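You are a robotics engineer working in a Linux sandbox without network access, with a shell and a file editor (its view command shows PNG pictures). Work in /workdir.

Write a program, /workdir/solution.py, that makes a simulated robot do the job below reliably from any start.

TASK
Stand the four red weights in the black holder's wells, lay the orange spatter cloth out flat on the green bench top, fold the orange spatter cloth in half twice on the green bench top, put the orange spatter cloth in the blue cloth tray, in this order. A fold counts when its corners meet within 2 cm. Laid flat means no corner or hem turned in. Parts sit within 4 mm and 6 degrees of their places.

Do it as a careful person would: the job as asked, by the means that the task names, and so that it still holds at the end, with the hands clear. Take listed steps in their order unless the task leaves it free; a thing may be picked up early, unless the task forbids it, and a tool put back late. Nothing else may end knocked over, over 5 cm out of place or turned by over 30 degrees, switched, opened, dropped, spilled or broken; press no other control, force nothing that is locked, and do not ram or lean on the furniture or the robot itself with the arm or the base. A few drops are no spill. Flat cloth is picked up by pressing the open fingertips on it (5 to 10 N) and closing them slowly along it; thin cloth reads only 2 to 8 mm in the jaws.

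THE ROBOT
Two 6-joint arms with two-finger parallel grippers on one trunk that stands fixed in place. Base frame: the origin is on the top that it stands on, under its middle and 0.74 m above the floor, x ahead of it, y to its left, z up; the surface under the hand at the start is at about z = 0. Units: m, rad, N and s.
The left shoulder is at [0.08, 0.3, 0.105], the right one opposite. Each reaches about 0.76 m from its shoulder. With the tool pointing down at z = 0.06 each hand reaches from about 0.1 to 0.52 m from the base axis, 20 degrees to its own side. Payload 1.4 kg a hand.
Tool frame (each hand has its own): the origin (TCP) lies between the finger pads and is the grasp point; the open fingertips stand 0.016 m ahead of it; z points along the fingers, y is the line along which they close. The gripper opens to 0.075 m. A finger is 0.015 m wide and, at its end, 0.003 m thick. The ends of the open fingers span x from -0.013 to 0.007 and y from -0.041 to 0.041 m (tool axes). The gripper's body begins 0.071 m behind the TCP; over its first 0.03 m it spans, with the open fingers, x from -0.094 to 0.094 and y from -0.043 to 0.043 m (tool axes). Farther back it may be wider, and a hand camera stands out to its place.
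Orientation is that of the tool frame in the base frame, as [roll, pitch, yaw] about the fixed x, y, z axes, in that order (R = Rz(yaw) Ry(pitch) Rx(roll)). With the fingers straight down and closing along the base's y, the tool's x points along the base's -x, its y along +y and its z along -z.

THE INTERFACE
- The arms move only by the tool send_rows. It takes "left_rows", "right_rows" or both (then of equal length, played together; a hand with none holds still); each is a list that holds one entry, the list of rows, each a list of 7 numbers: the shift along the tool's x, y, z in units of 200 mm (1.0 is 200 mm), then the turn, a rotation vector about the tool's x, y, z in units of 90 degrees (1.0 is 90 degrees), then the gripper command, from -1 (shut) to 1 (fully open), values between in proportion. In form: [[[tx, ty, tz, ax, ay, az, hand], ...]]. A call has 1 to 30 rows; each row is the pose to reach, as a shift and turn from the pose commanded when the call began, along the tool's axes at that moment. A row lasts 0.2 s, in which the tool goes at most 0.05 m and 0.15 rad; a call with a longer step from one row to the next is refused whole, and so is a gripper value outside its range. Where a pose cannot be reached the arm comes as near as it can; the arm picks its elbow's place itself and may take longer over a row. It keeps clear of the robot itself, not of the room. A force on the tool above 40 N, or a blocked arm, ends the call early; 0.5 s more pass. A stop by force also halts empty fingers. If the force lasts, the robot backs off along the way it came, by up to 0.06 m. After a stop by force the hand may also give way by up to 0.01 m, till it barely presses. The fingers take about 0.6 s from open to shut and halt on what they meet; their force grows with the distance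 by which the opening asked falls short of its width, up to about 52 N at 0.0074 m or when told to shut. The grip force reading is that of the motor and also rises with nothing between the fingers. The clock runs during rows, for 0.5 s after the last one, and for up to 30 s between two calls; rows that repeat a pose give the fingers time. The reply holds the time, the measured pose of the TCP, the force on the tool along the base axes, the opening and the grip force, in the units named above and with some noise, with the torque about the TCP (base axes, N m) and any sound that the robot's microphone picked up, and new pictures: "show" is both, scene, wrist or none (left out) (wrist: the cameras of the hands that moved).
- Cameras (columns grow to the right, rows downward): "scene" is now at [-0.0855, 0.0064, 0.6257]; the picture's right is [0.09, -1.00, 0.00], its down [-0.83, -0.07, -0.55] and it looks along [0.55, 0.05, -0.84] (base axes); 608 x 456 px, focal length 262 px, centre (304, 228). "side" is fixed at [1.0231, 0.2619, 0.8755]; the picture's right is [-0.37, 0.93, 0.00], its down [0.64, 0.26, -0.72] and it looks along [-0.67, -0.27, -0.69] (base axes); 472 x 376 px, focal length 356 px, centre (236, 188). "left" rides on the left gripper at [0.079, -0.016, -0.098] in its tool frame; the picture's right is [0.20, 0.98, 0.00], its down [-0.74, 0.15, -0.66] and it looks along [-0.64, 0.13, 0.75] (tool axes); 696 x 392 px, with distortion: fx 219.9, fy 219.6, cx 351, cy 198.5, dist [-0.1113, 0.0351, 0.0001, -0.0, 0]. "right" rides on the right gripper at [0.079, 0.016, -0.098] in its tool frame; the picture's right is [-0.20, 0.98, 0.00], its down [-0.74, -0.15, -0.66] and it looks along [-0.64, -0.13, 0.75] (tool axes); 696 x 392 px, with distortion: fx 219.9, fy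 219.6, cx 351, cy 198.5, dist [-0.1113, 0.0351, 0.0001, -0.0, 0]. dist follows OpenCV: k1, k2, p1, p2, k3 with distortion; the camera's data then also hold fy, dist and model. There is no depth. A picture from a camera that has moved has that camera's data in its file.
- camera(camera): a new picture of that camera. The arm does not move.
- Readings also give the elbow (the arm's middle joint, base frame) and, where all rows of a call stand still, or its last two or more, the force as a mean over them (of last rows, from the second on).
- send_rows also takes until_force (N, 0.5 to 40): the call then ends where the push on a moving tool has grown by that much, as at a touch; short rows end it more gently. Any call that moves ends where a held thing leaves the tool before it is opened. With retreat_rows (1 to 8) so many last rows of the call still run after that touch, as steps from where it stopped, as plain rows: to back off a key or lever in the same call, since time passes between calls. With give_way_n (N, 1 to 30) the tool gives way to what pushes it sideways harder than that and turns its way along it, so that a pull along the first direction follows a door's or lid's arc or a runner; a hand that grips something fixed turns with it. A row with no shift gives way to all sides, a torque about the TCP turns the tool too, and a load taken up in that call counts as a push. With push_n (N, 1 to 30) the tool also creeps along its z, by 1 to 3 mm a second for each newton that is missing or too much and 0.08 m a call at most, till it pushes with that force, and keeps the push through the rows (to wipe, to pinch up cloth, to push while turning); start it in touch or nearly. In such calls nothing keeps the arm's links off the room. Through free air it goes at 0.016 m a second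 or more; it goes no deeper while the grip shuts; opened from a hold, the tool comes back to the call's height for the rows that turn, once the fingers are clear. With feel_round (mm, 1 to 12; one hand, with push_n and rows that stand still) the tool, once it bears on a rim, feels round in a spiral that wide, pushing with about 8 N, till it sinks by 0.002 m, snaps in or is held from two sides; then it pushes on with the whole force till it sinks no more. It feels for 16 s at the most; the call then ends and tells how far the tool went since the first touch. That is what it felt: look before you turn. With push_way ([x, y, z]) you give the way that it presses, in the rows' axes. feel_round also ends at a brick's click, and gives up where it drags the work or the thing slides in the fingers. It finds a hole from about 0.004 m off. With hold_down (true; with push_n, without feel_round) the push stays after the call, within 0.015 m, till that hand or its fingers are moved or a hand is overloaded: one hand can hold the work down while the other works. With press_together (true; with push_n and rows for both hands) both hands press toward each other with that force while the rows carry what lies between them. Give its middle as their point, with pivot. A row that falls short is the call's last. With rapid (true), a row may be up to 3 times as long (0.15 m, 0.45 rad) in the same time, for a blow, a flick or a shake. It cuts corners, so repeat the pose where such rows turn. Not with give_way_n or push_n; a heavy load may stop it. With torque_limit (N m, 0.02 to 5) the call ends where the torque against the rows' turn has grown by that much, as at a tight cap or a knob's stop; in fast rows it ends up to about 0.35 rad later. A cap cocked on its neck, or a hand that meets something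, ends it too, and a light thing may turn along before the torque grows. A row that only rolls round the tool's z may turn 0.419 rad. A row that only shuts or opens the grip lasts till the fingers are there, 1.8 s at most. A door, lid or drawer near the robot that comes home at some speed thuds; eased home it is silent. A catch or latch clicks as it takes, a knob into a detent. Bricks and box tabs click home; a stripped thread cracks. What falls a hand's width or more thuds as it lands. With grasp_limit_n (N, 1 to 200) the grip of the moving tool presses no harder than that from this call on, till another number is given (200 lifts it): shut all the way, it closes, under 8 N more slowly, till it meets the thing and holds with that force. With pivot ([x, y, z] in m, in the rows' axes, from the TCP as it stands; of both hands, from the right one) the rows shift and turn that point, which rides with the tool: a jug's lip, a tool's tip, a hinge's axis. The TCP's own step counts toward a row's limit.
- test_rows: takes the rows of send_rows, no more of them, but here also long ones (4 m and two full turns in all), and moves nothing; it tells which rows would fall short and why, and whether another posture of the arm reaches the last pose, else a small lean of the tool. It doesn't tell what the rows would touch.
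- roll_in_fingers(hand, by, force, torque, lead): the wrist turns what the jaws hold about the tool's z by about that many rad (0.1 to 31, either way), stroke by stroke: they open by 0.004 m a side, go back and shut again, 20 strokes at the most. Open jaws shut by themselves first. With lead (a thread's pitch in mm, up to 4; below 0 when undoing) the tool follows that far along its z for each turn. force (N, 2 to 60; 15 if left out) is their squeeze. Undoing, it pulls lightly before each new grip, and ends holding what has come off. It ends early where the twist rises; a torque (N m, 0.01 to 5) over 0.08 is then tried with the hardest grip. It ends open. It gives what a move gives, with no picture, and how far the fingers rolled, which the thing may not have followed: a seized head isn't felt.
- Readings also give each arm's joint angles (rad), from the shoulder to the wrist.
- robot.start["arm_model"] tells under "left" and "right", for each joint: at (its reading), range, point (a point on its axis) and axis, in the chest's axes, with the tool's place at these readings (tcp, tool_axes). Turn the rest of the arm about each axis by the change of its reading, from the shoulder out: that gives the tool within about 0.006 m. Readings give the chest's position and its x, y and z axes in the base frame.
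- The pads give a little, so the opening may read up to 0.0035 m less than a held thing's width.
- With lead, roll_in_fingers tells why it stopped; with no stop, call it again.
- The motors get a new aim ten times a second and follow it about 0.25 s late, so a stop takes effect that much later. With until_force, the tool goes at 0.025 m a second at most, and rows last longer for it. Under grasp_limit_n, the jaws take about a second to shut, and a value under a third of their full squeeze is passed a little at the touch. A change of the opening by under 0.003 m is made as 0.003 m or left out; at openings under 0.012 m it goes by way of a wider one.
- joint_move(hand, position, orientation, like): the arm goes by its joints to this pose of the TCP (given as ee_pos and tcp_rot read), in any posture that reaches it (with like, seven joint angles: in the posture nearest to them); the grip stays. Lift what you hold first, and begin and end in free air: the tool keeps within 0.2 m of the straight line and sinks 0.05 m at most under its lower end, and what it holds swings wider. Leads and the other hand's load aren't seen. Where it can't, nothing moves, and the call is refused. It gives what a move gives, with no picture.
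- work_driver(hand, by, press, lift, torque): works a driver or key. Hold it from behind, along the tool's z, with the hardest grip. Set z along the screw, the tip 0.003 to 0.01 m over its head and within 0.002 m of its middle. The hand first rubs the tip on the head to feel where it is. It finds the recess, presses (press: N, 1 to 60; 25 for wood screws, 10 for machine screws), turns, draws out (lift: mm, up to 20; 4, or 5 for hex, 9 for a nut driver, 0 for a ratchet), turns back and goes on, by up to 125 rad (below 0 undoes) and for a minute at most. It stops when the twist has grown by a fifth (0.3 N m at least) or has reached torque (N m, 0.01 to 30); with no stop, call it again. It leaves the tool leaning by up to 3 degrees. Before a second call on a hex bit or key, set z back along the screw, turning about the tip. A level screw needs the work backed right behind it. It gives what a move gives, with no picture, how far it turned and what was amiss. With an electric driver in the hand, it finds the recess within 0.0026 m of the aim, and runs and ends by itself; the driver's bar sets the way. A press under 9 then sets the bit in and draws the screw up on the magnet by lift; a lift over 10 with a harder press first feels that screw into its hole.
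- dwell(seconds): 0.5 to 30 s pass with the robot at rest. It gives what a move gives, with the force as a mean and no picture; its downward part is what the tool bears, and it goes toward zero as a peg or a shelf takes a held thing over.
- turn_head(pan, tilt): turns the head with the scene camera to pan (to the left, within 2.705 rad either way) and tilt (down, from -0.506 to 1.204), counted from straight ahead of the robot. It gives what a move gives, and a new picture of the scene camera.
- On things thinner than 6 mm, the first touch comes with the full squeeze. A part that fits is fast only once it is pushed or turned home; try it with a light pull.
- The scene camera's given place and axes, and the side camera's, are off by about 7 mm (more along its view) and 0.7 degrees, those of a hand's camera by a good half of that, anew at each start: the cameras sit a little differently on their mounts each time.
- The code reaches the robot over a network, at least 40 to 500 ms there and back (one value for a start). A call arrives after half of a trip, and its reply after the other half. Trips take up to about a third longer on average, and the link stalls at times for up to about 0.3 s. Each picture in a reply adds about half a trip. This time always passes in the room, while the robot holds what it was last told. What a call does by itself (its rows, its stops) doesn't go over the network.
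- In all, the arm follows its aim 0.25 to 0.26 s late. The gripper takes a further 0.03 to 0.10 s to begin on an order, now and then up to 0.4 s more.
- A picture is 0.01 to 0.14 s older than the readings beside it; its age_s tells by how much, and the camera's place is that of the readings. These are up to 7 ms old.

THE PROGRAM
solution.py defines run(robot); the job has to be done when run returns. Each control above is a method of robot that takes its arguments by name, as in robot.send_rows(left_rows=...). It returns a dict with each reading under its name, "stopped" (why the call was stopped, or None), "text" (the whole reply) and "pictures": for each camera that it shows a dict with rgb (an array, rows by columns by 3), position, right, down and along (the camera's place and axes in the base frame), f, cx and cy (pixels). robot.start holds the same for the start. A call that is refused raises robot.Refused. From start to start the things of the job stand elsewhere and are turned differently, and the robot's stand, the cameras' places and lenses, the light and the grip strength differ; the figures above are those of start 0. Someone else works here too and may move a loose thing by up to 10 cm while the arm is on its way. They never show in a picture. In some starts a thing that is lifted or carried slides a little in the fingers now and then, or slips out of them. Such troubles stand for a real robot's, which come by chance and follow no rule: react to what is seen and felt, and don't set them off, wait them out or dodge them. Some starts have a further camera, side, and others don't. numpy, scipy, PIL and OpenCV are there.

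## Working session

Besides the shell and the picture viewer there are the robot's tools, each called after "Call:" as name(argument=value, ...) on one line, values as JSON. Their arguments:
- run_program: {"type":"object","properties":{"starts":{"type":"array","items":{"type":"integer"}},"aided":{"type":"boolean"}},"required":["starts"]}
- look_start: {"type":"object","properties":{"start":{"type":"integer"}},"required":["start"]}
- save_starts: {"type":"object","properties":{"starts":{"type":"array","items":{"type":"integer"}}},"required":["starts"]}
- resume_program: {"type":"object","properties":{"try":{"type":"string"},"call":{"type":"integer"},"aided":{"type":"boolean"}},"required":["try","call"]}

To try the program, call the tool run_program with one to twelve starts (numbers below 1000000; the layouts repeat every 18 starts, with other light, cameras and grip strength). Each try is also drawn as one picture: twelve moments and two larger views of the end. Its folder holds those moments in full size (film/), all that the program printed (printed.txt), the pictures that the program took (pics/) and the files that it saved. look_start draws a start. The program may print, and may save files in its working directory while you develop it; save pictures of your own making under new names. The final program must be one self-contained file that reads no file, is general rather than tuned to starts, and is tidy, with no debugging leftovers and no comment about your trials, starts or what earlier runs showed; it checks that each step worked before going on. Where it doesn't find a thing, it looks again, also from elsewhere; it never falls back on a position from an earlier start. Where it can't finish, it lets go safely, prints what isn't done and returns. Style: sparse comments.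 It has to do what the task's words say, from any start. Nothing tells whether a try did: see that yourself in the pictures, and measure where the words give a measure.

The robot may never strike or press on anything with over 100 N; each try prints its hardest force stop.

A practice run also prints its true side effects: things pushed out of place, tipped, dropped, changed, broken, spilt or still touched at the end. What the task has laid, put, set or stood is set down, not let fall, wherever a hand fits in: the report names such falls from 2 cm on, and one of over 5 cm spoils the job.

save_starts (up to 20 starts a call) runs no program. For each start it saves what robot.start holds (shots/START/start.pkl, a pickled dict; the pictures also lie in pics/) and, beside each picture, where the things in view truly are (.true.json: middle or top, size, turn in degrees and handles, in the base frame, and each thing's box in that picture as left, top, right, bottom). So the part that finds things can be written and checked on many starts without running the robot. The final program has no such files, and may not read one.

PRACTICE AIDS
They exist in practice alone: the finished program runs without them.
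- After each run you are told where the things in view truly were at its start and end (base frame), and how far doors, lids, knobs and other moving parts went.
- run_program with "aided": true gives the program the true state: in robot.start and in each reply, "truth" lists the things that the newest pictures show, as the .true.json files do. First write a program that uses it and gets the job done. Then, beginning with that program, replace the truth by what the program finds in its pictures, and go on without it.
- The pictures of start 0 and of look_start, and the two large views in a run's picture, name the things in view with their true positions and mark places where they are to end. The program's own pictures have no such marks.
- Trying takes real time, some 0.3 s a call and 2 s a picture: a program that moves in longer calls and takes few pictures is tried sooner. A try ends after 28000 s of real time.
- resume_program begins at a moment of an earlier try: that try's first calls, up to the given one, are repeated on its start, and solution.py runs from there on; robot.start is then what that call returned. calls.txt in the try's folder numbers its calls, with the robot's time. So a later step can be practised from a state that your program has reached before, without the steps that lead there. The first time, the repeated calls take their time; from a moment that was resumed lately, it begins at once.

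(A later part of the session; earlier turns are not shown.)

```bash
cd /workdir && cat src/5_hands.py src/7_main.py
```

```text
# ---------------------------------------------------------------- handling cloth

class Hands:
    """Pinching, carrying and letting go of cloth. A grip's facing is 1 if the cloth lies ahead of the hand, else -1."""

    def __init__(self, rig):
        self.rig = rig
        self.facing, self.roll, self.lean = {}, {}, {}

    @staticmethod
    def holds(arm):
        return arm.jaw == 0 and arm.width > .0002

    @staticmethod
    def toe(R):
        """The lowest point of the fingers' ends, from the TCP."""
        return R @ [.001 - .006 * np.clip(R[2, 0] / .08, -1, 1), 0., TIP]

    def touching(self, point, R, height=0.):
        return at(point, height) - self.toe(R)

    def can_touch(self, arm, point, R):
        return all(arm.reaches(self.touching(point, R, height), R) for height in (0., .04))

    def stance(self, arm, point, inward, slack=.6):
        """Cost, axes and facing of a hand with both fingertips on the bench, closing across the inward direction."""
        options = []
        for facing, off in itertools.product((1, -1), np.arange(-slack, slack + .01, .15)):
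            heading = bearing(inward * facing) + off
            outward = np.cos(heading - arm.heading(point))
            if outward > -.4:
                options += [(abs(off) + .6 * abs(lean) + .1 * (1 - outward), heading, lean * np.sign(outward), facing)
                            for lean in np.arange(-.4, .75, .1)]
        for cost, heading, lean, facing in sorted(options):
            if self.can_touch(arm, point, tool(heading, lean)):
                return cost, tool(heading, lean), facing
        return np.inf, None, 0

    def upright(self, arm, point, heading):
        """The least leaning axes with which the fingertips touch a point."""
        for lean in sorted(np.arange(-.6, .75, .1), key=abs):
            if self.can_touch(arm, point, tool(heading, lean)):
                return tool(heading, lean)
        raise Stopped('out of reach')

    @staticmethod
    def nearest_axes(arm, p, roll):
        """The tool's axes at p with the least lean and about this roll."""
        leans = np.arange(-.6, 1.9, .07)
        leans = leans[np.argsort(np.abs(leans - max(0., 3 * p[2] - .35) - .01))]
        for wanted in (roll, np.copysign(1.1, roll)):
            for lean in leans:
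                R = tool(arm.heading(p), lean, wanted)
                if arm.reaches(p, R):
                    return R
        return tool(arm.heading(p), np.clip(3 * p[2] + .5, 0, 1.4), np.clip(roll, -1.4, 1.4))

    def hover(self, grips, height=.05):
        """Brings the open hands over their grips, each a point and the tool's axes; gives their pictures."""
        self.rig.move({arm: self.rig.route(arm, self.touching(point, R, height), R)[:-1]
                       + [Step(self.touching(point, R, height), R, OPEN)] for arm, (point, R) in grips.items()}, look=True)
        return self.rig.views

    def press_on(self, grips, jaw, press, tries):
        """Sets the fingertips down, and again where the joints' friction has left them off their aim."""
        aims, waiting = dict(grips), list(grips)
        for attempt in range(tries):
            self.rig.move({arm: [Step(self.touching(*aims[arm], .014), aims[arm][1], jaw, 0.),
                                 Step(self.touching(*aims[arm]), pace=.007), Step(press=press, rows=2)] for arm in waiting})
            for arm in list(waiting):
                p, R = arm.pose
                miss = grips[arm][0] - (p + self.toe(R))[:2]
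                if abs(miss @ R[:2, 1]) < .0045 / tries and norm(miss) < .012 / tries or attempt == tries - 1:
                    waiting.remove(arm)
                else:
                    aims[arm] = aims[arm][0] + miss, aims[arm][1]
            if not waiting:
                break
        return aims

    def pinch(self, grips, jaw=.042, press=8., tries=1, least=.0003):
        """Gathers a ridge of cloth between the pressed fingertips; too thin a ridge is smoothed out again."""
        rig = self.rig
        aims = self.press_on(grips, jaw, press, tries)
        for force in (40., 45.):
            try:
                rig.grip(grips, [0., 0.], force)
            except Stopped:
                rig.move({arm: [Step(self.touching(*aim), aim[1], 0., press), Step(rows=3)] for arm, aim in aims.items()})
        if min(arm.width for arm in grips) < least:
            rig.grip(grips, [jaw / 2, jaw], 200.)
        rig.move({arm: [Step(press=0.), Step(self.touching(*aim, .025), pace=.012)] for arm, aim in aims.items()}, rest=0)
        for arm, (point, R) in grips.items():
            self.roll[arm] = wrap(bearing(-R[:, 0]) - arm.heading(point))
        self.confirm(grips)

    def confirm(self, arms):
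        if not all(self.holds(arm) for arm in arms):
            raise Stopped('the cloth is not in the fingers')

    def carry(self, *legs, pace=.035, rest=0, rapid=False):
        """Each leg gives each arm a place, and the bearing in which the cloth leaves its fingers there, or None."""
        plans = {arm: [] for arm in legs[0]}
        for goals in legs:
            starts = {arm: (steps[-1].p if steps else arm.goal[0], self.roll[arm]) for arm, steps in plans.items()}
            shares = np.linspace(0, 1, 2 + int(max(norm(goals[arm][0] - starts[arm][0]) for arm in goals) / .07))[1:]
            for arm, (goal, body) in goals.items():
                start, roll = starts[arm]
                if body is not None:
                    self.roll[arm] = np.clip(wrap(body + (self.facing[arm] < 0) * np.pi - arm.heading(goal)), -1.6, 1.6)
                path = [(start + share * (goal - start), roll + share * (self.roll[arm] - roll)) for share in shares]
                plans[arm] += [Step(p, self.nearest_axes(arm, p, roll), press=0., pace=pace) for p, roll in path]
        self.rig.move(plans, rest=rest, rapid=rapid)
        self.confirm(plans)

    def carry_both(self, path, y, span, behind=0., **options):
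        """Takes two corners abreast along a path of x and z."""
        self.carry(*({arm: (np.array([x, y + arm.side * span / 2, z]), -arm.side * (np.pi / 2 + behind))
                      for arm in self.rig.arms} for x, z in path), **options)

    def stretch(self, x, y, z):
        """Draws the hands apart until the cloth holds them back; gives their distance."""
        left, right = self.rig.arms
        span = np.clip(norm(left.pose[0] - right.pose[0]) - .03, .2, .48)
        self.carry_both([(x, z)], y, span)
        while span < .58:
            span += .03
            self.carry_both([(x, z)], y, span, pace=.012, rest=1)
            if span - norm(left.pose[0] - right.pose[0]) > .017:
                break
        return norm(left.pose[0] - right.pose[0])

    def abreast(self, centre, yaw, span, tilt, pace=.03):
        """Steps for two hands that hold a fold across the yaw, with their fingers tilted towards it."""
        steps, line = {}, -across(towards(yaw))
        changes = sorted(itertools.product(np.arange(-.8, .85, .1), np.arange(-.5, .55, .1)),
                         key=lambda change: abs(change[0]) + 1.5 * abs(change[1]))
        for arm in self.rig.arms:
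            p, facing = np.array(centre) - at(arm.side * span / 2 * line, 0), self.facing[arm]
            options = [turn(at(line, 0) * (tilt + more)) @ tool(bearing(line * arm.side * facing), (self.lean[arm] + lean) * facing)
                       for more, lean in changes]
            steps[arm] = Step(p, next((R for R in options if arm.reaches(p, R)), options[0]), press=0., pace=pace)
        return steps

    def together(self, *steps, rest=0):
        self.rig.move({arm: [step[arm] for step in steps] for arm in self.rig.arms}, rest=rest)
        self.confirm(self.rig.arms)

    def let_go(self, *arms):
        self.rig.move({arm: [Step(jaw=.055, rows=4), Step(arm.goal[0] + .06 * UP - .02 * arm.goal[1][:, 2])] for arm in arms},
                      rest=0)

    def slide(self, strokes):
        """strokes: for each arm, the two points between which its shut fingers drag the cloth along the bench."""
        plans = {}
        for arm, points in strokes.items():
            start, end = ((point, self.upright(arm, point, 0.)) for point in points)
            plans[arm] = self.rig.route(arm, self.touching(*start, .04), start[1]) + [
                Step(jaw=0.), Step(self.touching(*start), pace=.01), Step(press=5., rows=2),
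                Step(self.touching(*end), end[1], pace=.012), Step(rows=2), Step(press=0.),
                Step(self.touching(*end, .04), pace=.02), Step(jaw=.02)]
        self.rig.move(plans, rest=0)


def run(robot):
    rig = Rig(robot)
    bench = Bench(rig)
    cloth = Cloth(rig, bench)
    left_to_do = ['stand the weights in the wells', 'spread the cloth, fold it twice and put it in the tray']
    try:
        bench.calibrate()
        weights = Weights(rig, bench)
        weights.stand_all()
        left_to_do.pop(0)
        cloth.put_away()
        left_to_do = ['stand the weights in the wells again']
        weights.stand_all()
        print('Done.')
    except (Unfinished, Stopped) as problem:
        print(f'Stopped: {problem}. Not done: {"; ".join(left_to_do)}.')
        try:
            cloth.set_down()
        except Stopped as problem:
            print(f'The hands could not be parked: {problem}.')
```

```bash
cd /workdir && cat src/6_cloth.py
```

```text
# ---------------------------------------------------------------- the cloth

HALF = CLOTH_SIDE / 2
WHOLE_RANGE, FOLDED_RANGE = (CLOTH_SIDE - .016, CLOTH_SIDE + .018), (HALF - .035, HALF + .02)


class Cloth:
    """Spreads, folds and stows the cloth; a picture after each step decides what comes next."""

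    def __init__(self, rig, bench):
        self.rig, self.bench, self.hands = rig, bench, Hands(rig)
        self.folds = 0
        self.hem_tries = self.shifts = 0
        self.missed = []

    def put_away(self):
        for _ in range(24):
            self.rig.park(*self.rig.arms)
            view, patch = self.find()
            sheet = Sheet(view, patch)
            if self.folds == 2 and self.is_stowed(patch, sheet):
                return
            try:
                self.advance(patch, sheet)
            except Stopped:
                self.set_down()
        raise Unfinished('the cloth does not lie folded twice in the tray')

    def find(self):
        for heading in (None, 1., 1.9):
            if heading:
                self.rig.park(*self.rig.arms, heading=heading)
            view = self.bench.survey()
            for arm in self.rig.arms:
                arm.obstacles = self.bench.obstacles
            patch = Patch(view)
            if patch.area > .004:
                return view, patch
        raise Unfinished('the cloth is not to be seen on the bench')

    def is_stowed(self, patch, sheet):
        return outside(self.bench.tray, TRAY.foot[0], patch.rim).max() < .004 and max(*sheet.depths, *sheet.widths) < HALF + .03

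    def advance(self, patch, sheet):
        if sheet.measures(WHOLE_RANGE, WHOLE_RANGE, .016):
            self.folds = self.hem_tries = 0
            if not self.shift(sheet, self.place, 0., .02):
                self.fold_once(sheet)
        elif self.folds and sheet.measures(FOLDED_RANGE, WHOLE_RANGE, .018):
            self.folds = 1
            stance = self.straddle(sheet.centre, sheet.yaw)
            if stance[0] > .13 or not self.shift(sheet, *self.strip_place(), .005):
                self.fold_again(sheet, *stance[1:])
        elif self.folds == 2 and sheet.measures(FOLDED_RANGE, FOLDED_RANGE, .022):
            self.stow(sheet)
        elif self.overhangs(patch) and self.shifts < 2:
            self.shifts += 1
            self.draw_back(patch)
        else:
            self.folds = self.shifts = 0
            self.spread(patch)

    def set_down(self):
        """After a mishap, lays what is still held back on the bench."""
        rig, hands = self.rig, self.hands
        held = [arm for arm in rig.arms if hands.holds(arm)]
        aloft = any(arm.pose[0][2] > .07 or arm.pose[0][0] > self.bench.edge for arm in held)
        keeper = max(held, key=lambda arm: -abs(arm.base[1] - self.place[1])) if aloft else None
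        for arm in rig.arms:
            if arm is not keeper:
                rig.recover(arm)
                rig.park(arm)
        if keeper:
            rig.recover(keeper, let_go=False)
            hands.roll[keeper] = np.clip(-keeper.q[5] * keeper.axes[5] @ keeper.tcp_axes[:, 2], -1.6, 1.6)
            try:
                hands.carry({keeper: (at(self.place + [.08, 0], .42), None)},
                            {keeper: (np.array([.24, self.place[1] + .04 * keeper.side, .035]), None)}, pace=.03)
                hands.let_go(keeper)
            except Stopped:
                rig.recover(keeper)

    @property
    def place(self):
        """Where the middle of the flat cloth belongs."""
        return np.array([self.bench.edge - HALF - .025, np.clip(0., *self.bench.lane(HALF + .035))])

    def shift(self, sheet, centre, yaw, tolerance):
        """Slides the cloth to a place by its leading hem, unless it is there or will not come nearer."""
        size = sheet.depths.mean(), sheet.widths.mean()
        off = norm(square(sheet.centre, sheet.yaw, size) - square(centre, yaw, size)).max()
        tight = self.bench.room(square(sheet.centre, sheet.yaw, size)) < 0 or sheet.corners[:, 0].max() > self.bench.edge - .004
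        if off < tolerance * (1 if tight else 2) or self.shifts >= 2:
            self.shifts = 0
            return False
        self.shifts += 1
        self.slide(sheet.centre, sheet.yaw, size[0], centre, yaw)
        return True

    def slide(self, centre, yaw, depth, goal, goal_yaw):
        ahead = (depth / 2 - .05) * (1 if goal[0] > centre[0] + .01 else -1)
        self.hands.slide({arm: [middle + ahead * towards(angle) + arm.side * .11 * across(towards(angle))
                                for middle, angle in ((centre, yaw), (goal, goal_yaw))] for arm in self.rig.arms})

    # -------- spreading

    def spread(self, patch):
        """Two neighbouring corners come by way of two opposite ones: the lowest point of a hanging cloth is a corner."""
        hands, (x, y) = self.hands, self.place
        hem = self.hem_corners(patch) if self.hem_tries < 3 else None
        self.hem_tries = self.hem_tries + 1 if hem else 0
        if hem:
            self.take(hem)
        else:
            arm = self.take_tip(patch)
            for _ in range(3):
                self.take_far_end(arm)
                span = hands.stretch(x, y, .34)
                if span > 1.16 * CLOTH_SIDE:
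                    break
                hands.let_go(arm)
                self.rig.park(arm)
                arm = self.rig.other(arm)
            else:
                raise Stopped('opposite corners were not found')
            self.take_apex(span - .01)
        span = hands.stretch(x - .02, y, .42)
        if not .78 * CLOTH_SIDE < span < 1.04 * CLOTH_SIDE:
            raise Stopped('these are not neighbouring corners')
        self.lay_out(span - .005)

    def tip_cost(self, arm, tip, inward):
        point = tip + .025 * inward
        fingers = point + np.outer([-.03, 0, .03], across(inward))
        walls = min(outside(self.bench.holder, HOLDER.top[0], fingers).min(),
                    np.abs(outside(self.bench.tray, TRAY.top[0] - .006, fingers)).min(), self.bench.edge - point[0])
        return (self.hands.stance(arm, point, inward)[0] + 3 * (walls < .004)
                + sum(norm(tip - other) < .03 for other in self.missed))

    def hem_corners(self, patch):
        """The far corners of a cloth that lies nearly open, or else its near ones."""
        options = []
        for ahead in (1, -1) if patch.area > .55 * CLOTH_SIDE ** 2 else ():
            tips = {arm: patch.rim[np.argmax(patch.rim @ [ahead, arm.side])] for arm in self.rig.arms}
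            tips = {arm: (tip, patch.inward(tip)) for arm, tip in tips.items()}
            span = norm(np.subtract(*(tip for tip, _ in tips.values())))
            if .3 < span < .44:
                options.append((20 * abs(span - CLOTH_SIDE) - ahead + sum(self.tip_cost(arm, *tips[arm]) for arm in tips), tips))
        cost, tips = min(options, key=lambda option: option[0], default=(np.inf, None))
        return tips if cost < 3.5 else None

    def take_tip(self, patch):
        middle = patch.points.mean(0)
        tips = sorted(((fill - 2 * norm(tip - middle), tip, patch.inward(tip)) for tip, fill in patch.tips()),
                      key=lambda option: option[0])[:5] + [(1., middle, towards(0.))]
        options = [(rank + .15 * self.tip_cost(arm, tip, inward) + .08 * (arm is self.bench.holder_arm), arm, tip, inward)
                   for rank, tip, inward in tips for arm in self.rig.arms]
        _, arm, tip, inward = min(options, key=lambda option: option[0])
        self.take({arm: (tip, inward)})
        return arm

    def take(self, tips, jaw=.042, depth=.024):
        """Pinches just inside each tip, as the hand's own picture shows it."""
        hands, grips = self.hands, {}
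        for arm, (tip, inward) in tips.items():
            self.missed.append(tip)
            grips[arm] = self.grip_at(arm, tip, inward, depth)
        for arm, view in hands.hover(grips).items():
            tip, inward = tips[arm]
            patch = Patch(view, tip, (.11, .11))
            if not len(patch.points) or norm(patch.points - grips[arm][0]).min() > .02:
                raise Stopped('the cloth is not where it was')
            near = [(norm(other - tip), other) for other, _ in patch.tips() if patch.inward(other) @ inward > .5]
            gap, other = min(near, key=lambda option: option[0], default=(1., None))
            if gap < .03:
                grips[arm] = self.grip_at(arm, other, patch.inward(other), depth, grips[arm][1])
        hands.pinch(grips, jaw, tries=2)
        del self.missed[-len(tips):]

    def grip_at(self, arm, tip, inward, depth, axes=None):
        point = tip + depth * inward
        if axes is not None:
            return point, axes
        _, axes, self.hands.facing[arm] = self.hands.stance(arm, point, inward)
        if axes is None:
            raise Stopped('out of reach')
        return point, axes

    def take_second(self, arm, within, reach, **options):
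        """While the other hand holds on, takes the point of the outline that reaches farthest."""
        rig = self.rig
        for _ in range(3):
            patch = Patch(rig.look())
            rim = patch.rim[within(patch.rim)]
            if not len(rim):
                break
            tip = rim[np.argmax(reach(rim))]
            try:
                return self.take({arm: (tip, patch.inward(tip))}, **options)
            except Stopped:
                self.hands.confirm([rig.other(arm)])
                rig.recover(arm)
                rig.park(arm)
        raise Stopped('no second corner could be taken')

    def take_far_end(self, arm):
        """Lets the cloth hang from one hand and draws it out along the bench; the other hand takes its end."""
        hands, edge, y = self.hands, self.bench.edge, self.place[1]
        back = .04 * (arm is self.bench.tray_arm)
        top, end = np.array([edge - .17 - back, y - .1 * arm.side, .52]), np.array([edge - .08 - back, y + .42 * arm.side, .18])
        hands.carry({arm: (at(.7 * arm.goal[0] + .3 * top, .22), None)}, {arm: (top, None)}, rest=1)
        hands.carry({arm: (end, -arm.side * np.pi / 2)}, rest=1)
        self.take_second(self.rig.other(arm), lambda rim: (end[1] - rim[:, 1]) * arm.side > .15, lambda rim: norm(rim - end[:2]))

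    def take_apex(self, span):
        """Lays the doubled triangle down; one hand lets go and takes the upper corner at its apex."""
        hands, (x, y) = self.hands, self.place
        arm = min(self.rig.arms, key=lambda arm: abs(arm.base[1] - y + .03))
        hands.carry_both([(x + .15, .3), (.25, .1)], y - .02 * arm.side, span, pace=.03)
        hands.carry({arm: (np.array([.23, y + .09 * arm.side, .04]), None)})
        hands.let_go(arm)
        self.rig.park(arm)
        self.take_second(arm, lambda rim: np.abs(rim[:, 1] - y) < .2, lambda rim: rim[:, 0], jaw=.036, depth=.021)

    def lay_out(self, span):
        """Swings the lower hem in and lays the cloth away from it, so that the held corners drop over the bench's edge."""
        hands, edge, y = self.hands, self.bench.edge, self.place[1]
        x = max(edge - .335, .24)
        swing = [(x + .08, .435), (x + .04, .44), (x, .44), (x, .41), (x + .02, .37)]
        for attempt in range(3):
            down = np.linspace((x + .05, .33), (edge - .01, .08), 11), np.linspace((edge, .065), (edge + .07 - .02 * attempt, .035), 4)
            hands.carry_both([(x + .12, .435)], y, span, .7, pace=.025, rest=4)
            hands.carry_both(np.vstack([swing, *down]), y, span, .7, pace=.06, rapid=True, rest=1)
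            patch = Patch(self.rig.look(), (edge - .25, y), (.24, .35))
            if patch.area > .25 * CLOTH_SIDE ** 2:
                hem = self.near_hem(patch, y)
                if hem.max() < edge - .285 or attempt and np.median(hem) < edge - .265 and patch.area > .5 * CLOTH_SIDE ** 2:
                    return hands.let_go(*self.rig.arms)
        raise Stopped('the cloth has not opened')

    @staticmethod
    def near_hem(patch, y):
        return np.array([patch.points[np.abs(patch.points[:, 1] - y - aside) < .004, 0].min(initial=1.)
                         for aside in np.linspace(-.12, .12, 13)])

    def overhangs(self, patch):
        at_edge = patch.rim[patch.rim[:, 0] > self.bench.edge - .008, 1]
        return patch.area > .4 * CLOTH_SIDE ** 2 and len(at_edge) > 0 and np.ptp(at_edge) > .2

    def draw_back(self, patch):
        y = np.percentile(patch.points[:, 1], [3, 97]).mean()
        self.slide(np.array([np.percentile(self.near_hem(patch, y), 70) + HALF, y]), 0., CLOTH_SIDE, self.place, 0.)

    # -------- folding: lifted by its middle line, the cloth hangs with its corners together

    def fold_once(self, sheet):
        hands, grips = self.hands, {}
        for arm in self.rig.arms:
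            hands.facing[arm], hands.lean[arm] = 1, 0.
            point = self.side_middle(arm, sheet.corners)
            grips[arm] = point, hands.upright(arm, point, sheet.yaw - arm.side * np.pi / 2)
        for arm, view in hands.hover(grips).items():
            grips[arm] = self.side_middle(arm, sheet.seen_by(view, np.full(2, CLOTH_SIDE), [.002, .002])), grips[arm][1]
        centre, yaw = self.strip_place()
        hands.pinch(grips, .04, 10., tries=3)
        left, right = (grips[arm][0] for arm in self.rig.arms)
        span, middle = norm(left - right) + .01, (left + right) / 2
        hands.together(hands.abreast(at(middle + [.02, 0], .12), sheet.yaw, span, 0., .02),
                       hands.abreast(at(middle + [.05, 0], .27), 0., span, .3))
        self.lay_fold(span, centre + [0, middle[1] - sheet.centre[1]], yaw)
        self.folds = 1

    @staticmethod
    def side_middle(arm, corners):
        right, left = corners[:2].mean(0), corners[2:].mean(0)
        return (left if arm.side > 0 else right) + arm.side * .018 * unit(right - left)

    def straddle(self, centre, yaw):
        """Two hands one behind the other on a strip: the room between the arms, the far arm and its lean."""
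        best = 0., None, None
        for far in self.rig.arms:
            near, out = self.rig.other(far), (HALF / 2 - .018) * towards(yaw)
            lean = next((lean for lean in np.arange(0, .55, .1) if self.hands.can_touch(far, centre + out, tool(yaw, lean))), None)
            if lean is not None and self.hands.can_touch(near, centre - out, tool(yaw, .6)):
                a, b = (arm.links(arm.solve(self.hands.touching(point, R, .015), R)[0])[0] for arm, point, R
                        in ((far, centre + out, tool(yaw, lean)), (near, centre - out, tool(yaw, .6))))
                room = min(norm(a[3:] - b[2]).min(), norm(b[3:] - a[2]).min(), .18) - .02 * lean
                best = max(best, (room, far, lean), key=lambda option: option[0])
        return best

    def strip_place(self):
        """A place for the strip from which both hands can take it for the second fold."""
        best, y = (-1., np.array([.335, self.place[1]]), 0.), self.place[1]
        options = itertools.product((0., .08, -.08, .16, -.16), (.335, .36, .385), (0., .015, -.015, .03, -.03))
        for yaw, x, aside in sorted(options, key=lambda option: 2 * abs(option[0]) + 3 * option[1] + 2 * abs(option[2])):
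            centre = np.array([x, y + aside])
            outline = cloth_outline(square(centre, yaw, (HALF, CLOTH_SIDE)), 0.)[1][:, :2]
            squeeze = max(0., .012 - self.bench.room(outline))
            if .15 - 2 * squeeze > best[0]:
                score = min(self.straddle(centre, yaw)[0], .15) - 2 * squeeze - .03 * abs(yaw)
                best = max(best, (score, centre, yaw), key=lambda option: option[0])
            if best[0] > .147:
                break
        return best[1:]

    def fold_again(self, sheet, far, lean):
        rig, hands = self.rig, self.hands
        if far is None:
            self.folds = 0
            raise Stopped('the strip is out of reach')
        near, ahead = rig.other(far), towards(sheet.yaw)
        hands.facing, hands.lean = {far: -1, near: 1}, {far: -lean, near: .6}
        size, grips = np.array([sheet.depths.mean(), CLOTH_SIDE + .002]), {}
        for arm, hem, inside, back, R in ((far, [1, 2], -.02, .09, tool(sheet.yaw, lean)), (near, [0, 3], .014, 0., tool(sheet.yaw, .6))):
            above = hands.touching(sheet.corners[hem].mean(0) + (inside - back) * ahead, R, .04 + .3 * back)
            view = rig.go(arm, *rig.route(arm, above + [0, .1 * arm.side, .01], R), Step(above, jaw=OPEN), look=True)
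            grips[arm] = sheet.seen_by(view, size, [.005, .002])[hem].mean(0) + inside * ahead, R
            rig.go(arm, Step(hands.touching(*grips[arm], .03)), rest=0)
        hands.pinch(grips, OPEN, 10., tries=3)
        span, middle = norm(grips[far][0] - grips[near][0]) + .008, (grips[far][0] + grips[near][0]) / 2
        centre = np.array([self.bench.edge - .14, np.clip(.05 * far.side, *self.bench.lane(HALF / 2 + .03))])
        yaw, steps = sheet.yaw - far.side * np.pi / 2, []
        for share, onward, z in ((.08, 0., .1), (.35, 0., .245), (.55, .55, .26), (.75, .75, .26), (1., 1., .26)):
            hands.lean[far] = -lean + onward * (lean + .1)
            steps.append(hands.abreast(at(middle + onward * (centre - middle), z), yaw * (1 - share), span, .45 * share, .025))
        hands.together(*steps)
        self.lay_fold(span, centre, 0.)
        self.folds = 2

    def lay_fold(self, span, centre, yaw):
        """Draws the hanging halves in over the bench's edge, which keeps their hems from turning under."""
        hands, edge, ahead = self.hands, self.bench.edge, towards(yaw)
        end = centre - .09 * ahead
        y = end[1] + .3 * ahead[1]
        hands.together(*(hands.abreast([edge + x, y, z], 0., span, tilt)
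                         for x, z, tilt in ((-.075, .27, .5), (.035, .25, .7), (.04, .13, .7))), rest=2)
        hands.together(hands.abreast([edge - .025, y, .05], 0., span, .7, .02),
                       hands.abreast([edge - .115, .7 * y + .3 * end[1], .035], .4 * yaw, span, .6, .02),
                       hands.abreast(at(end + .03 * ahead, .025), yaw, span, .5, .02),
                       hands.abreast(at(end, .02), yaw, span, .5, .01), rest=1)
        self.rig.move({arm: [Step(jaw=arm.width * 2.5 + .01), Step(arm.goal[0] + at(-.03 * ahead, .008), pace=.008),
                             Step(arm.goal[0] + at(-.03 * ahead, .05))] for arm in self.rig.arms}, rest=0)

    # -------- into the tray

    def stow(self, sheet):
        """Pinches all layers near the leading side, trails the packet over the rim and smooths the ridge out again."""
        rig, hands, bench, arm = self.rig, self.hands, self.bench, self.bench.tray_arm

        def side_towards(yaw, way):
            return max((towards(yaw + k * np.pi / 2) for k in range(4)), key=lambda side: side @ way)

        def step(point, way, height, pace=.02):
            R = hands.upright(arm, point, bearing(way) - arm.side * np.pi / 2)
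            return Step(hands.touching(point, R, height), R, press=0., pace=pace)

        lead = side_towards(sheet.yaw, unit(bench.tray[:2] - sheet.centre) + [0, arm.side])
        point = sheet.centre + (HALF / 2 - .062) * lead
        R = step(point, lead, 0.).R
        view = hands.hover({arm: (point, R)}, .06)[arm]
        corners = sheet.seen_by(view, np.array([sheet.depths.mean(), sheet.widths.mean()]), [.004, .004])
        point = corners.mean(0) + (np.sort((corners - corners.mean(0)) @ lead)[2:].mean() - .062) * lead
        hands.pinch({arm: (point, R)}, OPEN, 10., tries=2, least=.0035)
        bench.survey()
        way, tray = side_towards(bench.tray[2], unit(bench.tray[:2] - point) + [0, arm.side]), bench.tray[:2]
        rig.go(arm, step(point + .02 * lead, lead, .035, .01), step(tray - .21 * way, way, .062), step(tray - .03 * way, way, .06),
               step(tray + .04 * way, way, .04), step(tray + .03 * way, way, .005, .008), Step(press=7., rows=2))
        hands.confirm([arm])
        rig.go(arm, Step(arm.goal[0] + at(.018 * way, 0), jaw=OPEN, rows=8), Step(press=0.), Step(arm.goal[0] + at(.018 * way, .06), pace=.015))
```

```bash
cd /workdir && for f in dev/build.sh dev/trace.py dev/e_all.py dev/debug.py dev/resume.py dev/sum.py dev/ed.py dev/off.py; do echo "=== $f"; cat $f; done; ls dev runs | head -150
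```

```text
=== dev/build.sh
#!/bin/bash
cd /workdir; cat src/*.py > dev/sol.py
if [ -n "$1" ]; then cat src/*.py dev/debug.py "$@" > solution.py; else cat src/*.py > solution.py; fi
python3 -m py_compile solution.py && date
=== dev/trace.py
def trace(cls, *names):
    def fmt(x):
        if isinstance(x, View): return 'view'
        if isinstance(x, Arm): return x.name
        if isinstance(x, (list, tuple)): return '[' + ' '.join(fmt(y) for y in x[:6]) + ']'
        if isinstance(x, np.ndarray): return str(x) if x.size <= 12 else 'arr%s' % (x.shape,)
        if isinstance(x, float): return '%.4g' % x
        return str(x)[:60]
    for name in names:
        def make(f, name):
            def g(self, *a, **k):
                dbg('>', name, fmt(a), k or '')
                r = f(self, *a, **k)
                if r is not None: dbg('<', name, fmt(r))
                return r
            return g
        setattr(cls, name, make(getattr(cls, name), name))
_f = fit_outlines
def fit_outlines(*a, **k):
    x, c = _f(*a, **k); dbg('  fit', x, c); return x, c
_rec = Rig.recover
def _recover(self, *a, **k):
    import sys; dbg('RECOVER', sys.exc_info()[1]); return _rec(self, *a, **k)
Rig.recover = _recover
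=== dev/e_all.py
trace(Weights, 'fetch', 'seat', 'check', 'set_aside', 'search')
trace(Cloth, 'set_down', 'shift', 'slide', 'spread', 'hem_corners', 'take_tip', 'take', 'take_far_end', 'take_apex', 'lay_out', 'fold_once', 'strip_place', 'fold_again', 'lay_fold', 'stow', 'is_stowed', 'draw_back')
trace(Hands, 'stretch', 'let_go')
_sinit = Stopped.__init__
def _si(self, *a): _sinit(self, *a); dbg('!! Stopped', *a)
Stopped.__init__ = _si
def _found(self, r):
    tag('find f%d' % self.folds)
    _LOG[-1]['extra'] = dict(edge=self.bench.edge, folds=self.folds, holder=self.bench.holder, tray=self.bench.tray)
    c, o = tcloth()
    if c is not None:
        d = norm(c[:, None] - c)
        dbg('   TRUE', np.round(c, 3).tolist(), o, 'gaps', np.round(np.sort(d[np.triu_indices(4, 1)]) * 1000).astype(int))
after(Cloth, 'find', _found)
after(Sheet, '__init__', lambda s, r, v, p: dbg('   SHEET c', s.centre, 'yaw %.2f' % s.yaw, 'd', s.depths, 'w', s.widths, 'flaw %.4f' % s.flaw, 'area %.3f' % (p.area / CLOTH_SIDE ** 2)))
after(Hands, 'stretch', lambda s, r, *a: snap(s.rig, 'stretch %.3f' % r))
after(Hands, 'hover', lambda s, r, *a: tag('hover'))
def _pinched(self, arms):
    dbg('   held', [(a.name, round(a.width, 4)) for a in arms])
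before(Hands, 'confirm', _pinched)
def _grips(self, grips, *a, **k):
    c, o = tcloth()
    for arm, (p, R) in grips.items():
        dbg('   PINCH', arm.name, p, 'facing', self.facing.get(arm), 'head %.2f' % bearing(-R[:, 0]), 'z', R[:, 2], '' if c is None else np.round(norm(c[:, :2] - p), 3))
before(Hands, 'pinch', _grips)
_lk = Rig.look
def _look(self, arm=None):
    import sys
    r = _lk(self, arm); n = sys._getframe(1).f_code.co_name
    if n != 'survey':
        tag(n); c, o = tcloth()
        if c is not None: dbg('   true', n, np.round(c, 3).tolist())
    return r
Rig.look = _look
after(Bench, 'calibrate', lambda b, r: dbg('CAL holder', b.holder, 'tray', b.tray, 'edge', b.edge, [(a.name, np.round(np.degrees(a.error[:6]), 1).tolist()) for a in b.rig.arms]))
after(Weights, 'stand_all', lambda w, r: dbg('WEIGHTS', [np.round(t['centre'], 4).tolist() for t in truth('weight')], w.bench.wells.round(4).tolist()))
_n = [0]
def _limit(self, *a):
    _n[0] += 1
    if _n[0] > LIMIT: raise Unfinished('debug limit')
before(Cloth, 'advance', _limit)
LIMIT = 12
after(Cloth, 'lay_out', lambda *a: 0)
_nh = Cloth.near_hem
def _near(patch, y):
    h = _nh(patch, y); dbg('   hem', np.round(h * 1000).astype(int), 'area %.2f' % (patch.area / CLOTH_SIDE ** 2)); return h
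Cloth.near_hem = staticmethod(_near)
run = guarded(run)
=== dev/debug.py


# ================================================================ development only
import pickle as _pk, time as _tm, traceback as _tb
_LOG = []; _OUT = open('dbg.txt', 'w'); _T = {'t': 0., 'truth': None, 'n': 0}
np.set_printoptions(suppress=True, linewidth=200, precision=4)
def dbg(*a):
    print('[%d %.0f]' % (_T['n'], _T['t']), *a, file=_OUT, flush=True)
def truth(word):
    return [t for t in (_T['truth'] or []) if word in t['name']]
def tcloth():
    t = truth('spatter')
    return (np.array(t[0]['own_corners']), t[0]['lies_open']) if t else (None, None)
_call = Rig.call
def _logged(self, name, **kw):
    r = _call(self, name, **kw)
    _T['n'] += 1; _T['t'] = r.get('t', _T['t'])
    if r.get('truth'): _T['truth'] = r['truth']
    st = {a.name: dict(q=a.q, goal_q=a.goal_q, error=a.error, lens_place=a.lens_place, lens_turn=a.lens_turn, way=a.way, aim=a.aim, jaw=a.jaw, press=a.press) for a in self.arms}
    _LOG.append(dict(n=_T['n'], name=name, kw={k: v for k, v in kw.items() if not k.endswith('_rows')}, reply=r, arms=st, scene_error=self.scene_error, wall=_tm.time()))
    if r.get('stopped'): dbg('STOPPED', r['stopped'])
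    for k in r:
        if 'out of reach' in k: dbg('REACH', k[:5], r[k])
    txt = r.get('text', '')
    for line in txt.split('\n'):
        if name not in ('camera', 'test_rows') and not line.startswith(('t:', 'left', 'right', 'chest', 'head', 'stopped')): dbg('TEXT', line)
    return r
Rig.call = _logged
def save_log(robot):
    _pk.dump(dict(start=robot.start, log=_LOG), open('log.pkl', 'wb'))
def guarded(f):
    def g(robot):
        _T['truth'] = robot.start.get('truth'); t0 = _tm.time()
        try:
            f(robot)
        except Exception:
            dbg(_tb.format_exc()); print(_tb.format_exc()[-400:])
        finally:
            dbg('real', round(_tm.time() - t0)); save_log(robot)
    return g
_BENCH = []
_binit = Bench.__init__
def _bi(self, rig): _binit(self, rig); _BENCH.append(self)
Bench.__init__ = _bi
_save = save_log
def save_log(robot):
    b = _BENCH[-1] if _BENCH else None
    extra = dict(holder=b.holder, tray=b.tray) if b else {}
    _pk.dump(dict(start=globals().get('_START', robot.start), log=_LOG, **extra), open('log.pkl', 'wb'))

_play = Rig.play
def _played(self, tracks, *a):
    try: _play(self, tracks, *a)
    finally:
        _LOG[-1]['after'] = {a.name: dict(q=a.q, goal_q=a.goal_q, error=a.error, lens_place=a.lens_place, lens_turn=a.lens_turn, way=a.way, aim=a.aim, jaw=a.jaw, press=a.press) for a in self.arms}
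    for a in tracks:
        if norm(a.pose[0] - a.goal[0]) > .014: dbg('SHORT', a.name, 'goal', a.goal[0], 'is', a.pose[0])
Rig.play = _played
def tag(t):
    _LOG[-1]['tag'] = '%d %s' % (_T['n'], t)
def snap(rig, t, cams=('scene',)):
    if not globals().get('SNAP', True): return
    views = rig.views
    for cam in cams:
        if cam == 'side' and 'side' not in globals().get('_START', rig.robot.start)['pictures']: continue
        rig.call('camera', camera=cam); tag(t)
    rig.views = views
    c, o = tcloth()
    if c is not None: dbg('   true', t, np.round(c, 3).tolist(), o)
def after(cls, name, f):
    g = getattr(cls, name)
    def h(self, *a, **k):
        r = g(self, *a, **k); f(self, r, *a, **k); return r
    setattr(cls, name, h)
def before(cls, name, f):
    g = getattr(cls, name)
    def h(self, *a, **k):
        f(self, *a, **k); return g(self, *a, **k)
    setattr(cls, name, h)
=== dev/resume.py
"""usage: resume.py TRY CALL files...   builds solution.py with the state after that call embedded"""
import sys, pickle, base64, zlib, subprocess, numpy as np
d, n = '/workdir/runs/' + sys.argv[1], int(sys.argv[2])
L = pickle.load(open(d + '/log.pkl', 'rb'))
e = [e for e in L['log'] if e['n'] == n][0]
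def plain(x):
    if isinstance(x, dict): return {k: plain(v) for k, v in x.items() if k not in ('rgb', 'text')}
    if isinstance(x, (list, tuple)): return [plain(v) for v in x]
    if isinstance(x, np.ndarray): return x.tolist()
    if isinstance(x, np.generic): return x.item()
    return x
# the aim is updated after the call returns: take the state logged at the beginning of the next call if there is one
nxt = [x for x in L['log'] if x['n'] == n + 1]
arms = e.get('after') or (nxt[0]['arms'] if nxt and nxt[0]['name'] == 'camera' else e['arms'])
assert e['name'] == 'camera' or 'after' in e or (nxt and nxt[0]['name'] == 'camera'), 'resume at a camera call'
st = plain(dict(start=L['start'], arms=arms, scene_error=e['scene_error'], holder=L['holder'], tray=L['tray'], n=n, extra=e.get('extra', {})))
open('/workdir/dev/_state.py', 'w').write('\n_STATE = ' + repr(st) + '''
_START = _STATE['start']
def resumed(robot):
    class R: start = _START
    rig = Rig(R); rig.robot = robot
    for a in rig.arms:
        for k, v in _STATE['arms'][a.name].items():
            setattr(a, k, tuple(np.array(x) for x in v) if k == 'aim' else np.array(v) if isinstance(v, list) else v)
    rig.scene_error = np.array(_STATE['scene_error']); _T['n'] = _STATE['n']
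    b = Bench(rig); b.holder, b.tray = np.array(_STATE['holder']), np.array(_STATE['tray'])
    b.holder_arm, b.tray_arm = sorted(rig.arms, key=lambda arm: norm(arm.base - b.holder[:2]))
    b.view = rig.look(); b.edge = _STATE['extra'].get('edge') or b.far_edge(b.view)
    for a in rig.arms: a.obstacles = b.obstacles
    return rig, b
''')
subprocess.run(['/workdir/dev/build.sh', 'dev/_state.py'] + sys.argv[3:])
=== dev/sum.py
"""one line per cloth round"""
import sys,re,glob
for d in sorted(sum((glob.glob('/workdir/runs/'+a) for a in sys.argv[1:]),[]),key=lambda d:int(d.split('start')[-1])):
    out=[];cur=None
    for l in open(d+'/dbg.txt'):
        m=re.match(r'\[(\d+) (\d+)\]\s+(.*)',l)
        if not m: continue
        n,t,s=m.groups()
        if s.startswith('SHEET'):
            f=[float(x) for x in re.findall(r'-?\d*\.\d*',s)]
            cur=['%s/%ss'%(n,t),'d%d/%d w%d/%d f%d a%d'%(*[1000*x for x in f[3:8]],100*f[8])+tr]; out.append(cur)
        elif s.startswith('TRUE'):
            g=re.findall(r'\d+',s.split('gaps')[1]); tr=' (%s %s)'%(g[0],g[1]) if int(g[1])<100 else ''
            if int(g[3])<60: tr=' (%s..%s)'%(g[0],g[-1])
            if int(g[-1])<100: tr=' (max %s)'%g[-1]
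        elif cur is None: continue
        elif s.startswith('> '):
            k=s.split()[1]
            if k in('take_tip','take_far_end','take_apex','lay_out','fold_once','fold_again','stow','draw_back','slide'): cur.append({'take_tip':'tip','take_far_end':'end','take_apex':'apex','lay_out':'LAY','fold_once':'F1','fold_again':'F2','draw_back':'back'}.get(k,k))
        elif s.startswith('< hem_corners'): cur.append('hem')
        elif s.startswith('< stretch'): cur.append('%.2f'%float(s.split()[2]))
        elif s.startswith('hem'):
            h=[int(x) for x in re.findall(r'\d+',s.split(']')[0])]; cur.append('[%d-%d]'%(min(h),max(h)))
        elif s.startswith('!! Stopped'): cur.append('!'+s[11:75].replace('stopped in row','row').replace('the force on the tool passed its limit at 40 N','FORCE').split('(the r')[0]+'!')
    print('==',d[-11:])
    for o in out: print(' '.join(o))
=== dev/ed.py
def edit(p, *pairs):
    p='/workdir/'+p; s=open(p).read()
    for a,b in pairs:
        assert s.count(a)==1,(p,a,s.count(a)); s=s.replace(a,b)
    open(p,'w').write(s)
def between(p, a, b, new):
    p='/workdir/'+p; s=open(p).read(); i=s.index(a); j=s.index(b,i) if b else len(s)
    open(p,'w').write(s[:i]+new+s[j:])
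=== dev/off.py
from sol import *
import sol,pickle,glob,os,sys
np.set_printoptions(suppress=True,linewidth=200,precision=4)
class Log:
    def __init__(s,d):
        L=pickle.load(open(d+'/log.pkl','rb')); s.start=L['start']; s.log=L['log']
        class R: start=L['start']
        s.holder,s.tray=L.get('holder'),L.get('tray')
        s.rig=Rig(R)
    def pics(s,name):
        return [i for i,e in enumerate(s.log) if name in e['reply'].get('pictures',{})]
    def view(s,i,name,raw=False):
        e=s.log[i]
        if name in('scene','side'):
            v=View(e['reply']['pictures'][name]); return v if raw or name=='side' else v.corrected(e['scene_error'])
        a=getattr(s.rig,name); a.q=e['arms'][name]['q']
        if not raw:
            for k in('error','lens_place','lens_turn'): setattr(a,k,e['arms'][name][k])
        return View(e['reply']['pictures'][name],a)
    def truth(s,word,i=None):
        T=s.start['truth'] if i is None else s.log[i]['reply'].get('truth',[])
        return [t for t in T if word in t['name']]
def draw(v,outs,sc=1,flip=None):
    im=cv2.resize(v.rgb,None,fx=sc,fy=sc,interpolation=cv2.INTER_CUBIC) if sc!=1 else v.rgb.copy()
    for o in outs:
        for u in v.project(o if isinstance(o,np.ndarray) else o[1]):
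            if np.abs(u).max()<5000: cv2.circle(im,tuple(np.round((u+.5)*sc-.5).astype(int)),1,(255,255,0),-1)
    return im[::-1,::-1].copy() if (hasattr(v,'q') if flip is None else flip) else im
def sheet(ims,cols,name='a',sc=1):
    if sc!=1: ims=[cv2.resize(i,None,fx=sc,fy=sc,interpolation=cv2.INTER_AREA) for i in ims]
    H=max(i.shape[0] for i in ims);W=max(i.shape[1] for i in ims)
    M=np.zeros(((len(ims)+cols-1)//cols*H,cols*W,3),np.uint8)
    for k,i in enumerate(ims): M[k//cols*H:k//cols*H+i.shape[0],k%cols*W:k%cols*W+i.shape[1]]=i
    cv2.imwrite(f'/workdir/view/{name}.png',M[:,:,::-1])
def label(im,t):
    im=np.ascontiguousarray(im); cv2.putText(im,str(t),(4,16),0,.55,(255,255,0),1,cv2.LINE_AA); return im
def tagged(dirs,crop=None,cams=None,tags=None,sc=1,name='a',cols=None):
    rows=[]
    for d in dirs:
        L=Log(d); row=[]
        for i,e in enumerate(L.log):
            if 'tag' not in e or (tags and not any(e['tag'].startswith(t) for t in tags)): continue
            for cam in e['reply'].get('pictures',{}):
                if cams and cam not in cams: continue
                v=L.view(i,cam); im=v.rgb.copy()
                T=[t for t in e['reply'].get('truth',[]) if 'spatter' in t['name']]
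                im=np.clip(im*(120/max(np.median(im[...,1]),60)),0,255).astype(np.uint8)
                P=v.project(np.array(T[0]['own_corners'])) if T else []
                if cam in('left','right'): im=im[::-1,::-1].copy(); P=np.array(im.shape[1::-1])-1-P if len(P) else P; box=(180,90,520,392)
                elif cam=='scene': box=(134,60,474,362)
                else:
                    u=v.project(np.array([.36,0,.15])).astype(int); x=np.clip(u[0]-135,0,im.shape[1]-270); y=np.clip(u[1]-120,0,im.shape[0]-240); box=(x,y,x+270,y+240)
                k=340*sc/(box[2]-box[0]); im=cv2.resize(im[box[1]:box[3],box[0]:box[2]],None,fx=k,fy=k,interpolation=cv2.INTER_CUBIC if k>=1 else cv2.INTER_AREA)
                for j,p in enumerate(P):
                    if np.abs(p).max()<3000:
                        q=((p-box[:2]+.5)*k).astype(int); cv2.circle(im,tuple(q),1,(255,255,255),-1); cv2.putText(im,str(j),tuple(q+[3,-3]),0,.4,(255,255,255),1)
                row.append(label(im,d.split('start')[-1]+' '+e['tag']))
        rows.append(row)
    n=cols or max(map(len,rows))
    sheet([im for r in rows for im in r+[np.zeros((2,2,3),np.uint8)]*(-len(r)%n)],n,name)
dev:
_state.py
build.sh
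cal.pkl
chain.py
cl.py
cs.sh
debug.py
e_all.py
e_c1.py
e_c10.py
e_c11.py
e_c12.py
e_c2.py
e_c3.py
e_c4.py
e_c5.py
e_c6.py
e_c7.py
e_c8.py
e_c9.py
e_cal.py
e_map.py
e_map2.py
e_map3.py
e_p1.py
e_w.py
ed.py
kin.py
l.py
lay.py
lib0.py
mont.py
mt.py
off.py
resume.py
show.sh
sol.py
src_w_ok
sum.py
t1.py
t10.py
t2.py
t3.py
t4.py
t5.py
t6.py
t7.py
t8.py
t9.py
t_apex.py
t_col.py
t_corner.py
t_ctx.py
t_disc.py
t_f1.py
t_f2.py
t_fake.py
t_grip.py
t_hand.py
t_heaps.py
t_hover.py
t_knot.py
t_nc.py
t_off.py
t_plan.py
t_prof.py
t_sc.py
t_seat.py
t_seen.py
t_sheet.py
t_stop.py
t_tips.py
trace.py
truths.py
vis0.py

runs:
002_start5
003_start0
004_start0
005_start0
005_start4
005_start7
005_start9
006_start0
006_start1
006_start10
006_start14
006_start17
006_start3
006_start5
006_start7
007_start1
007_start10
007_start3
007_start7
008_start10
008_start13
008_start3
008_start7
009_start0
009_start12
009_start16
009_start9
010_start0
010_start11
010_start16
010_start6
011_start16
012_start16
013_start16
014_start16
015_start16
016_start16
017_start16
018_start16
019_start16
020_start16
021_start16
022_start16
023_start16
024_start16
025_start16
026_start16
027_start16
028_start16
029_start16
030_start16
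031_start1
031_start11
031_start16
031_start2
031_start4
031_start6
032_start0
032_start1
032_start11
032_start17
032_start2
032_start3
032_start4
032_start5
032_start6
032_start7
032_start8
032_start9
033_start0
034_start4
035_start4
```

```bash
cd /workdir/dev && cat t_seat.py && python3 t_seat.py '032*' | tail -60; cat t_sc.py; cat t_ctx.py
```

```text
from off import *
from lay import LAY
import re
rows=[]
for d in sorted(sum((glob.glob('/workdir/runs/'+a) for a in sys.argv[1:]),[])):
    L=Log(d); s=int(d.split('start')[-1]); txt=open(d+'/dbg.txt').read(); wells=wells_of(LAY[s%18]['holder']); A=L.rig.right
    E={e['n']:e for e in L.log}
    for m in re.finditer(r'\[(\d+) \d+\] > seat \[(\d)\]',txt):
        n,k=int(m.group(1)),int(m.group(2)); n+=1
        while n in E and E[n]['reply'].get('pictures'): n+=1
        def w(e):
            W=[t for t in e['reply'].get('truth',[]) if 'weight' in t['name']]
            return min(W,key=lambda t:norm(np.array(t['centre'][:2])-wells[k])) if W else None
        def p(e): A.error=e['arms']['right']['error']; return A.true(e['arms']['right']['q'])[0]
        a,b=w(E[n-1]),w(E[n])
        if a is None or b is None: continue
        out=unit(wells[k]-A.base); off=(np.array(a['centre'][:2])-wells[k])*1000; mv=1000*(p(E[n])-p(E[n-1]))
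        rows.append((d[-11:],k,n-int(m.group(1))-1,off@out,off@across(out),a['centre'][2]*1000,mv[:2]@out,mv[:2]@across(out),mv[2],b['centre'][2]*1000,b.get('tilt')))
for r in rows:
    if r[9]>30 or abs(r[3])>2.2 or abs(r[4])>2.2: print('%s k%d looks %d off %.1f %.1f z %.0f | moved %.1f %.1f %.1f -> z %.0f tilt %s'%r)
X=np.array([r[1:10] for r in rows]); print(len(X),'mean',X.mean(0).round(1),'sd',X.std(0).round(1))
for k in range(4): print(k,X[X[:,0]==k].mean(0).round(1),X[X[:,0]==k].std(0).round(1))
/032_start1 k2 looks 3 off -2.4 1.7 z 44 | moved -0.8 -0.6 -4.6 -> z 41 tilt 1
/032_start1 k1 looks 1 off -2.4 -0.9 z 43 | moved 3.7 0.4 -5.1 -> z 39 tilt 6
032_start17 k2 looks 2 off -3.4 0.8 z 47 | moved 6.1 -0.2 -10.1 -> z 38 tilt 11
032_start17 k1 looks 2 off -2.5 0.1 z 43 | moved 0.9 0.0 -14.9 -> z 28 tilt 0
/032_start2 k2 looks 3 off -2.4 0.7 z 43 | moved 1.6 -0.1 -13.3 -> z 30 tilt 0
/032_start3 k2 looks 1 off -2.6 1.2 z 42 | moved 1.4 -0.3 -14.2 -> z 28 tilt 1
/032_start6 k1 looks 2 off -2.0 1.6 z 44 | moved 6.5 -1.8 -13.6 -> z 31 tilt 10
46 mean [  1.5   2.3  -1.2   0.5  43.5   0.2  -0.2 -14.7  28.9] sd [1.1 0.9 0.8 0.7 1.5 1.7 0.5 2.6 2.8]
0 [  0.    2.2  -1.    0.7  43.2  -0.6  -0.4 -15.1  28. ] [0.  0.6 0.5 0.7 1.4 0.8 0.4 1.4 0. ]
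1 [  1.    2.2  -1.2   0.2  43.7   1.   -0.3 -14.6  29.2] [0.  0.9 0.9 0.7 1.4 2.  0.5 3.2 3.1]
2 [  2.    2.3  -1.5   0.5  43.9   0.9  -0.1 -14.   30.2] [0.  0.7 1.  0.7 1.3 1.7 0.5 3.3 4.3]
3 [  3.    2.5  -0.9   0.7  43.1  -0.7  -0.1 -15.   28. ] [0.  1.2 0.5 0.7 1.8 0.6 0.2 1.7 0. ]
from off import *
from lay import LAY
for d in sorted(glob.glob('/workdir/runs/03[12]_start*')):
    L=Log(d); s=int(d.split('start')[-1]); done=[]
    tr=[t for t in L.start['truth'] if t['name']=='cloth tray'][0]
    ex=[e['extra'] for e in L.log if 'extra' in e]
    if not ex: continue
    print(d[-11:],'tray',np.round(1000*(ex[0]['tray'][:2]-tr['top'][:2]),1),'holder',np.round(1000*(ex[0]['holder'][:2]-LAY[s%18]['holder'][:2]),1),'edge',round(1000*(ex[0]['edge']-LAY[s%18]['far']),1), 'arm t',[np.round(1000*L.log[-1]['arms'][a]['error'][6:9],1) for a in('left','right')])
    for i,e in enumerate(L.log):
        if not e.get('tag','').split(' ',1)[-1].startswith('find'): continue
        T=[t for t in e['reply'].get('truth',[]) if 'spatter' in t['name']]
        if not T or T[0]['lies_open']<.93: continue
        c=np.array(T[0]['own_corners']); c=c[np.argsort(np.arctan2(*(c[:, :2] - c[:, :2].mean(0)).T[::-1]))]
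        if any(norm(c-o).max()<.004 for o in done): continue
        done.append(c)
        v=L.view(i,'scene'); S=Sheet(v,Patch(v))
        print('    ',e['n'],T[0]['lies_open'],'dx',np.round(1000*(S.corners-c[:,:2])[:,0]),'dy',np.round(1000*(S.corners-c[:,:2])[:,1]),'z',np.round(1000*c[:,2]),'flaw %.0f'%(1000*S.flaw))
from off import *
def ctx(d,n,before=4,after=1):
    L=Log('/workdir/runs/'+d)
    for e in L.log:
        if n-before<=e['n']<=n+after:
            r=e['reply']; s='%d %s t=%.1f %s'%(e['n'],e['name'],r.get('t',0),{k:v for k,v in e['kw'].items() if k!='show'} if e['name']!='joint_move' else '')
            for a in('left','right'):
                A=getattr(L.rig,a); A.error=e['arms'][a]['error']; p,R,_=A.true(e['arms'][a]['q']); g=A.true(e['arms'][a]['goal_q'])[0]
                if abs(p[1])<.45 and a+'_width' in r: s+=' | %s %s g%s w%.4f gf%.0f F%s'%(a[0],p.round(3),g.round(3),r[a+'_width'],r[a+'_grip_force'],r[a+'_contact_force'])
            print(s,(r.get('stopped') or '')[:30])
for x in sys.argv[1:]:
    d,n=x.split(':'); print('==',x); ctx(d,int(n))
```

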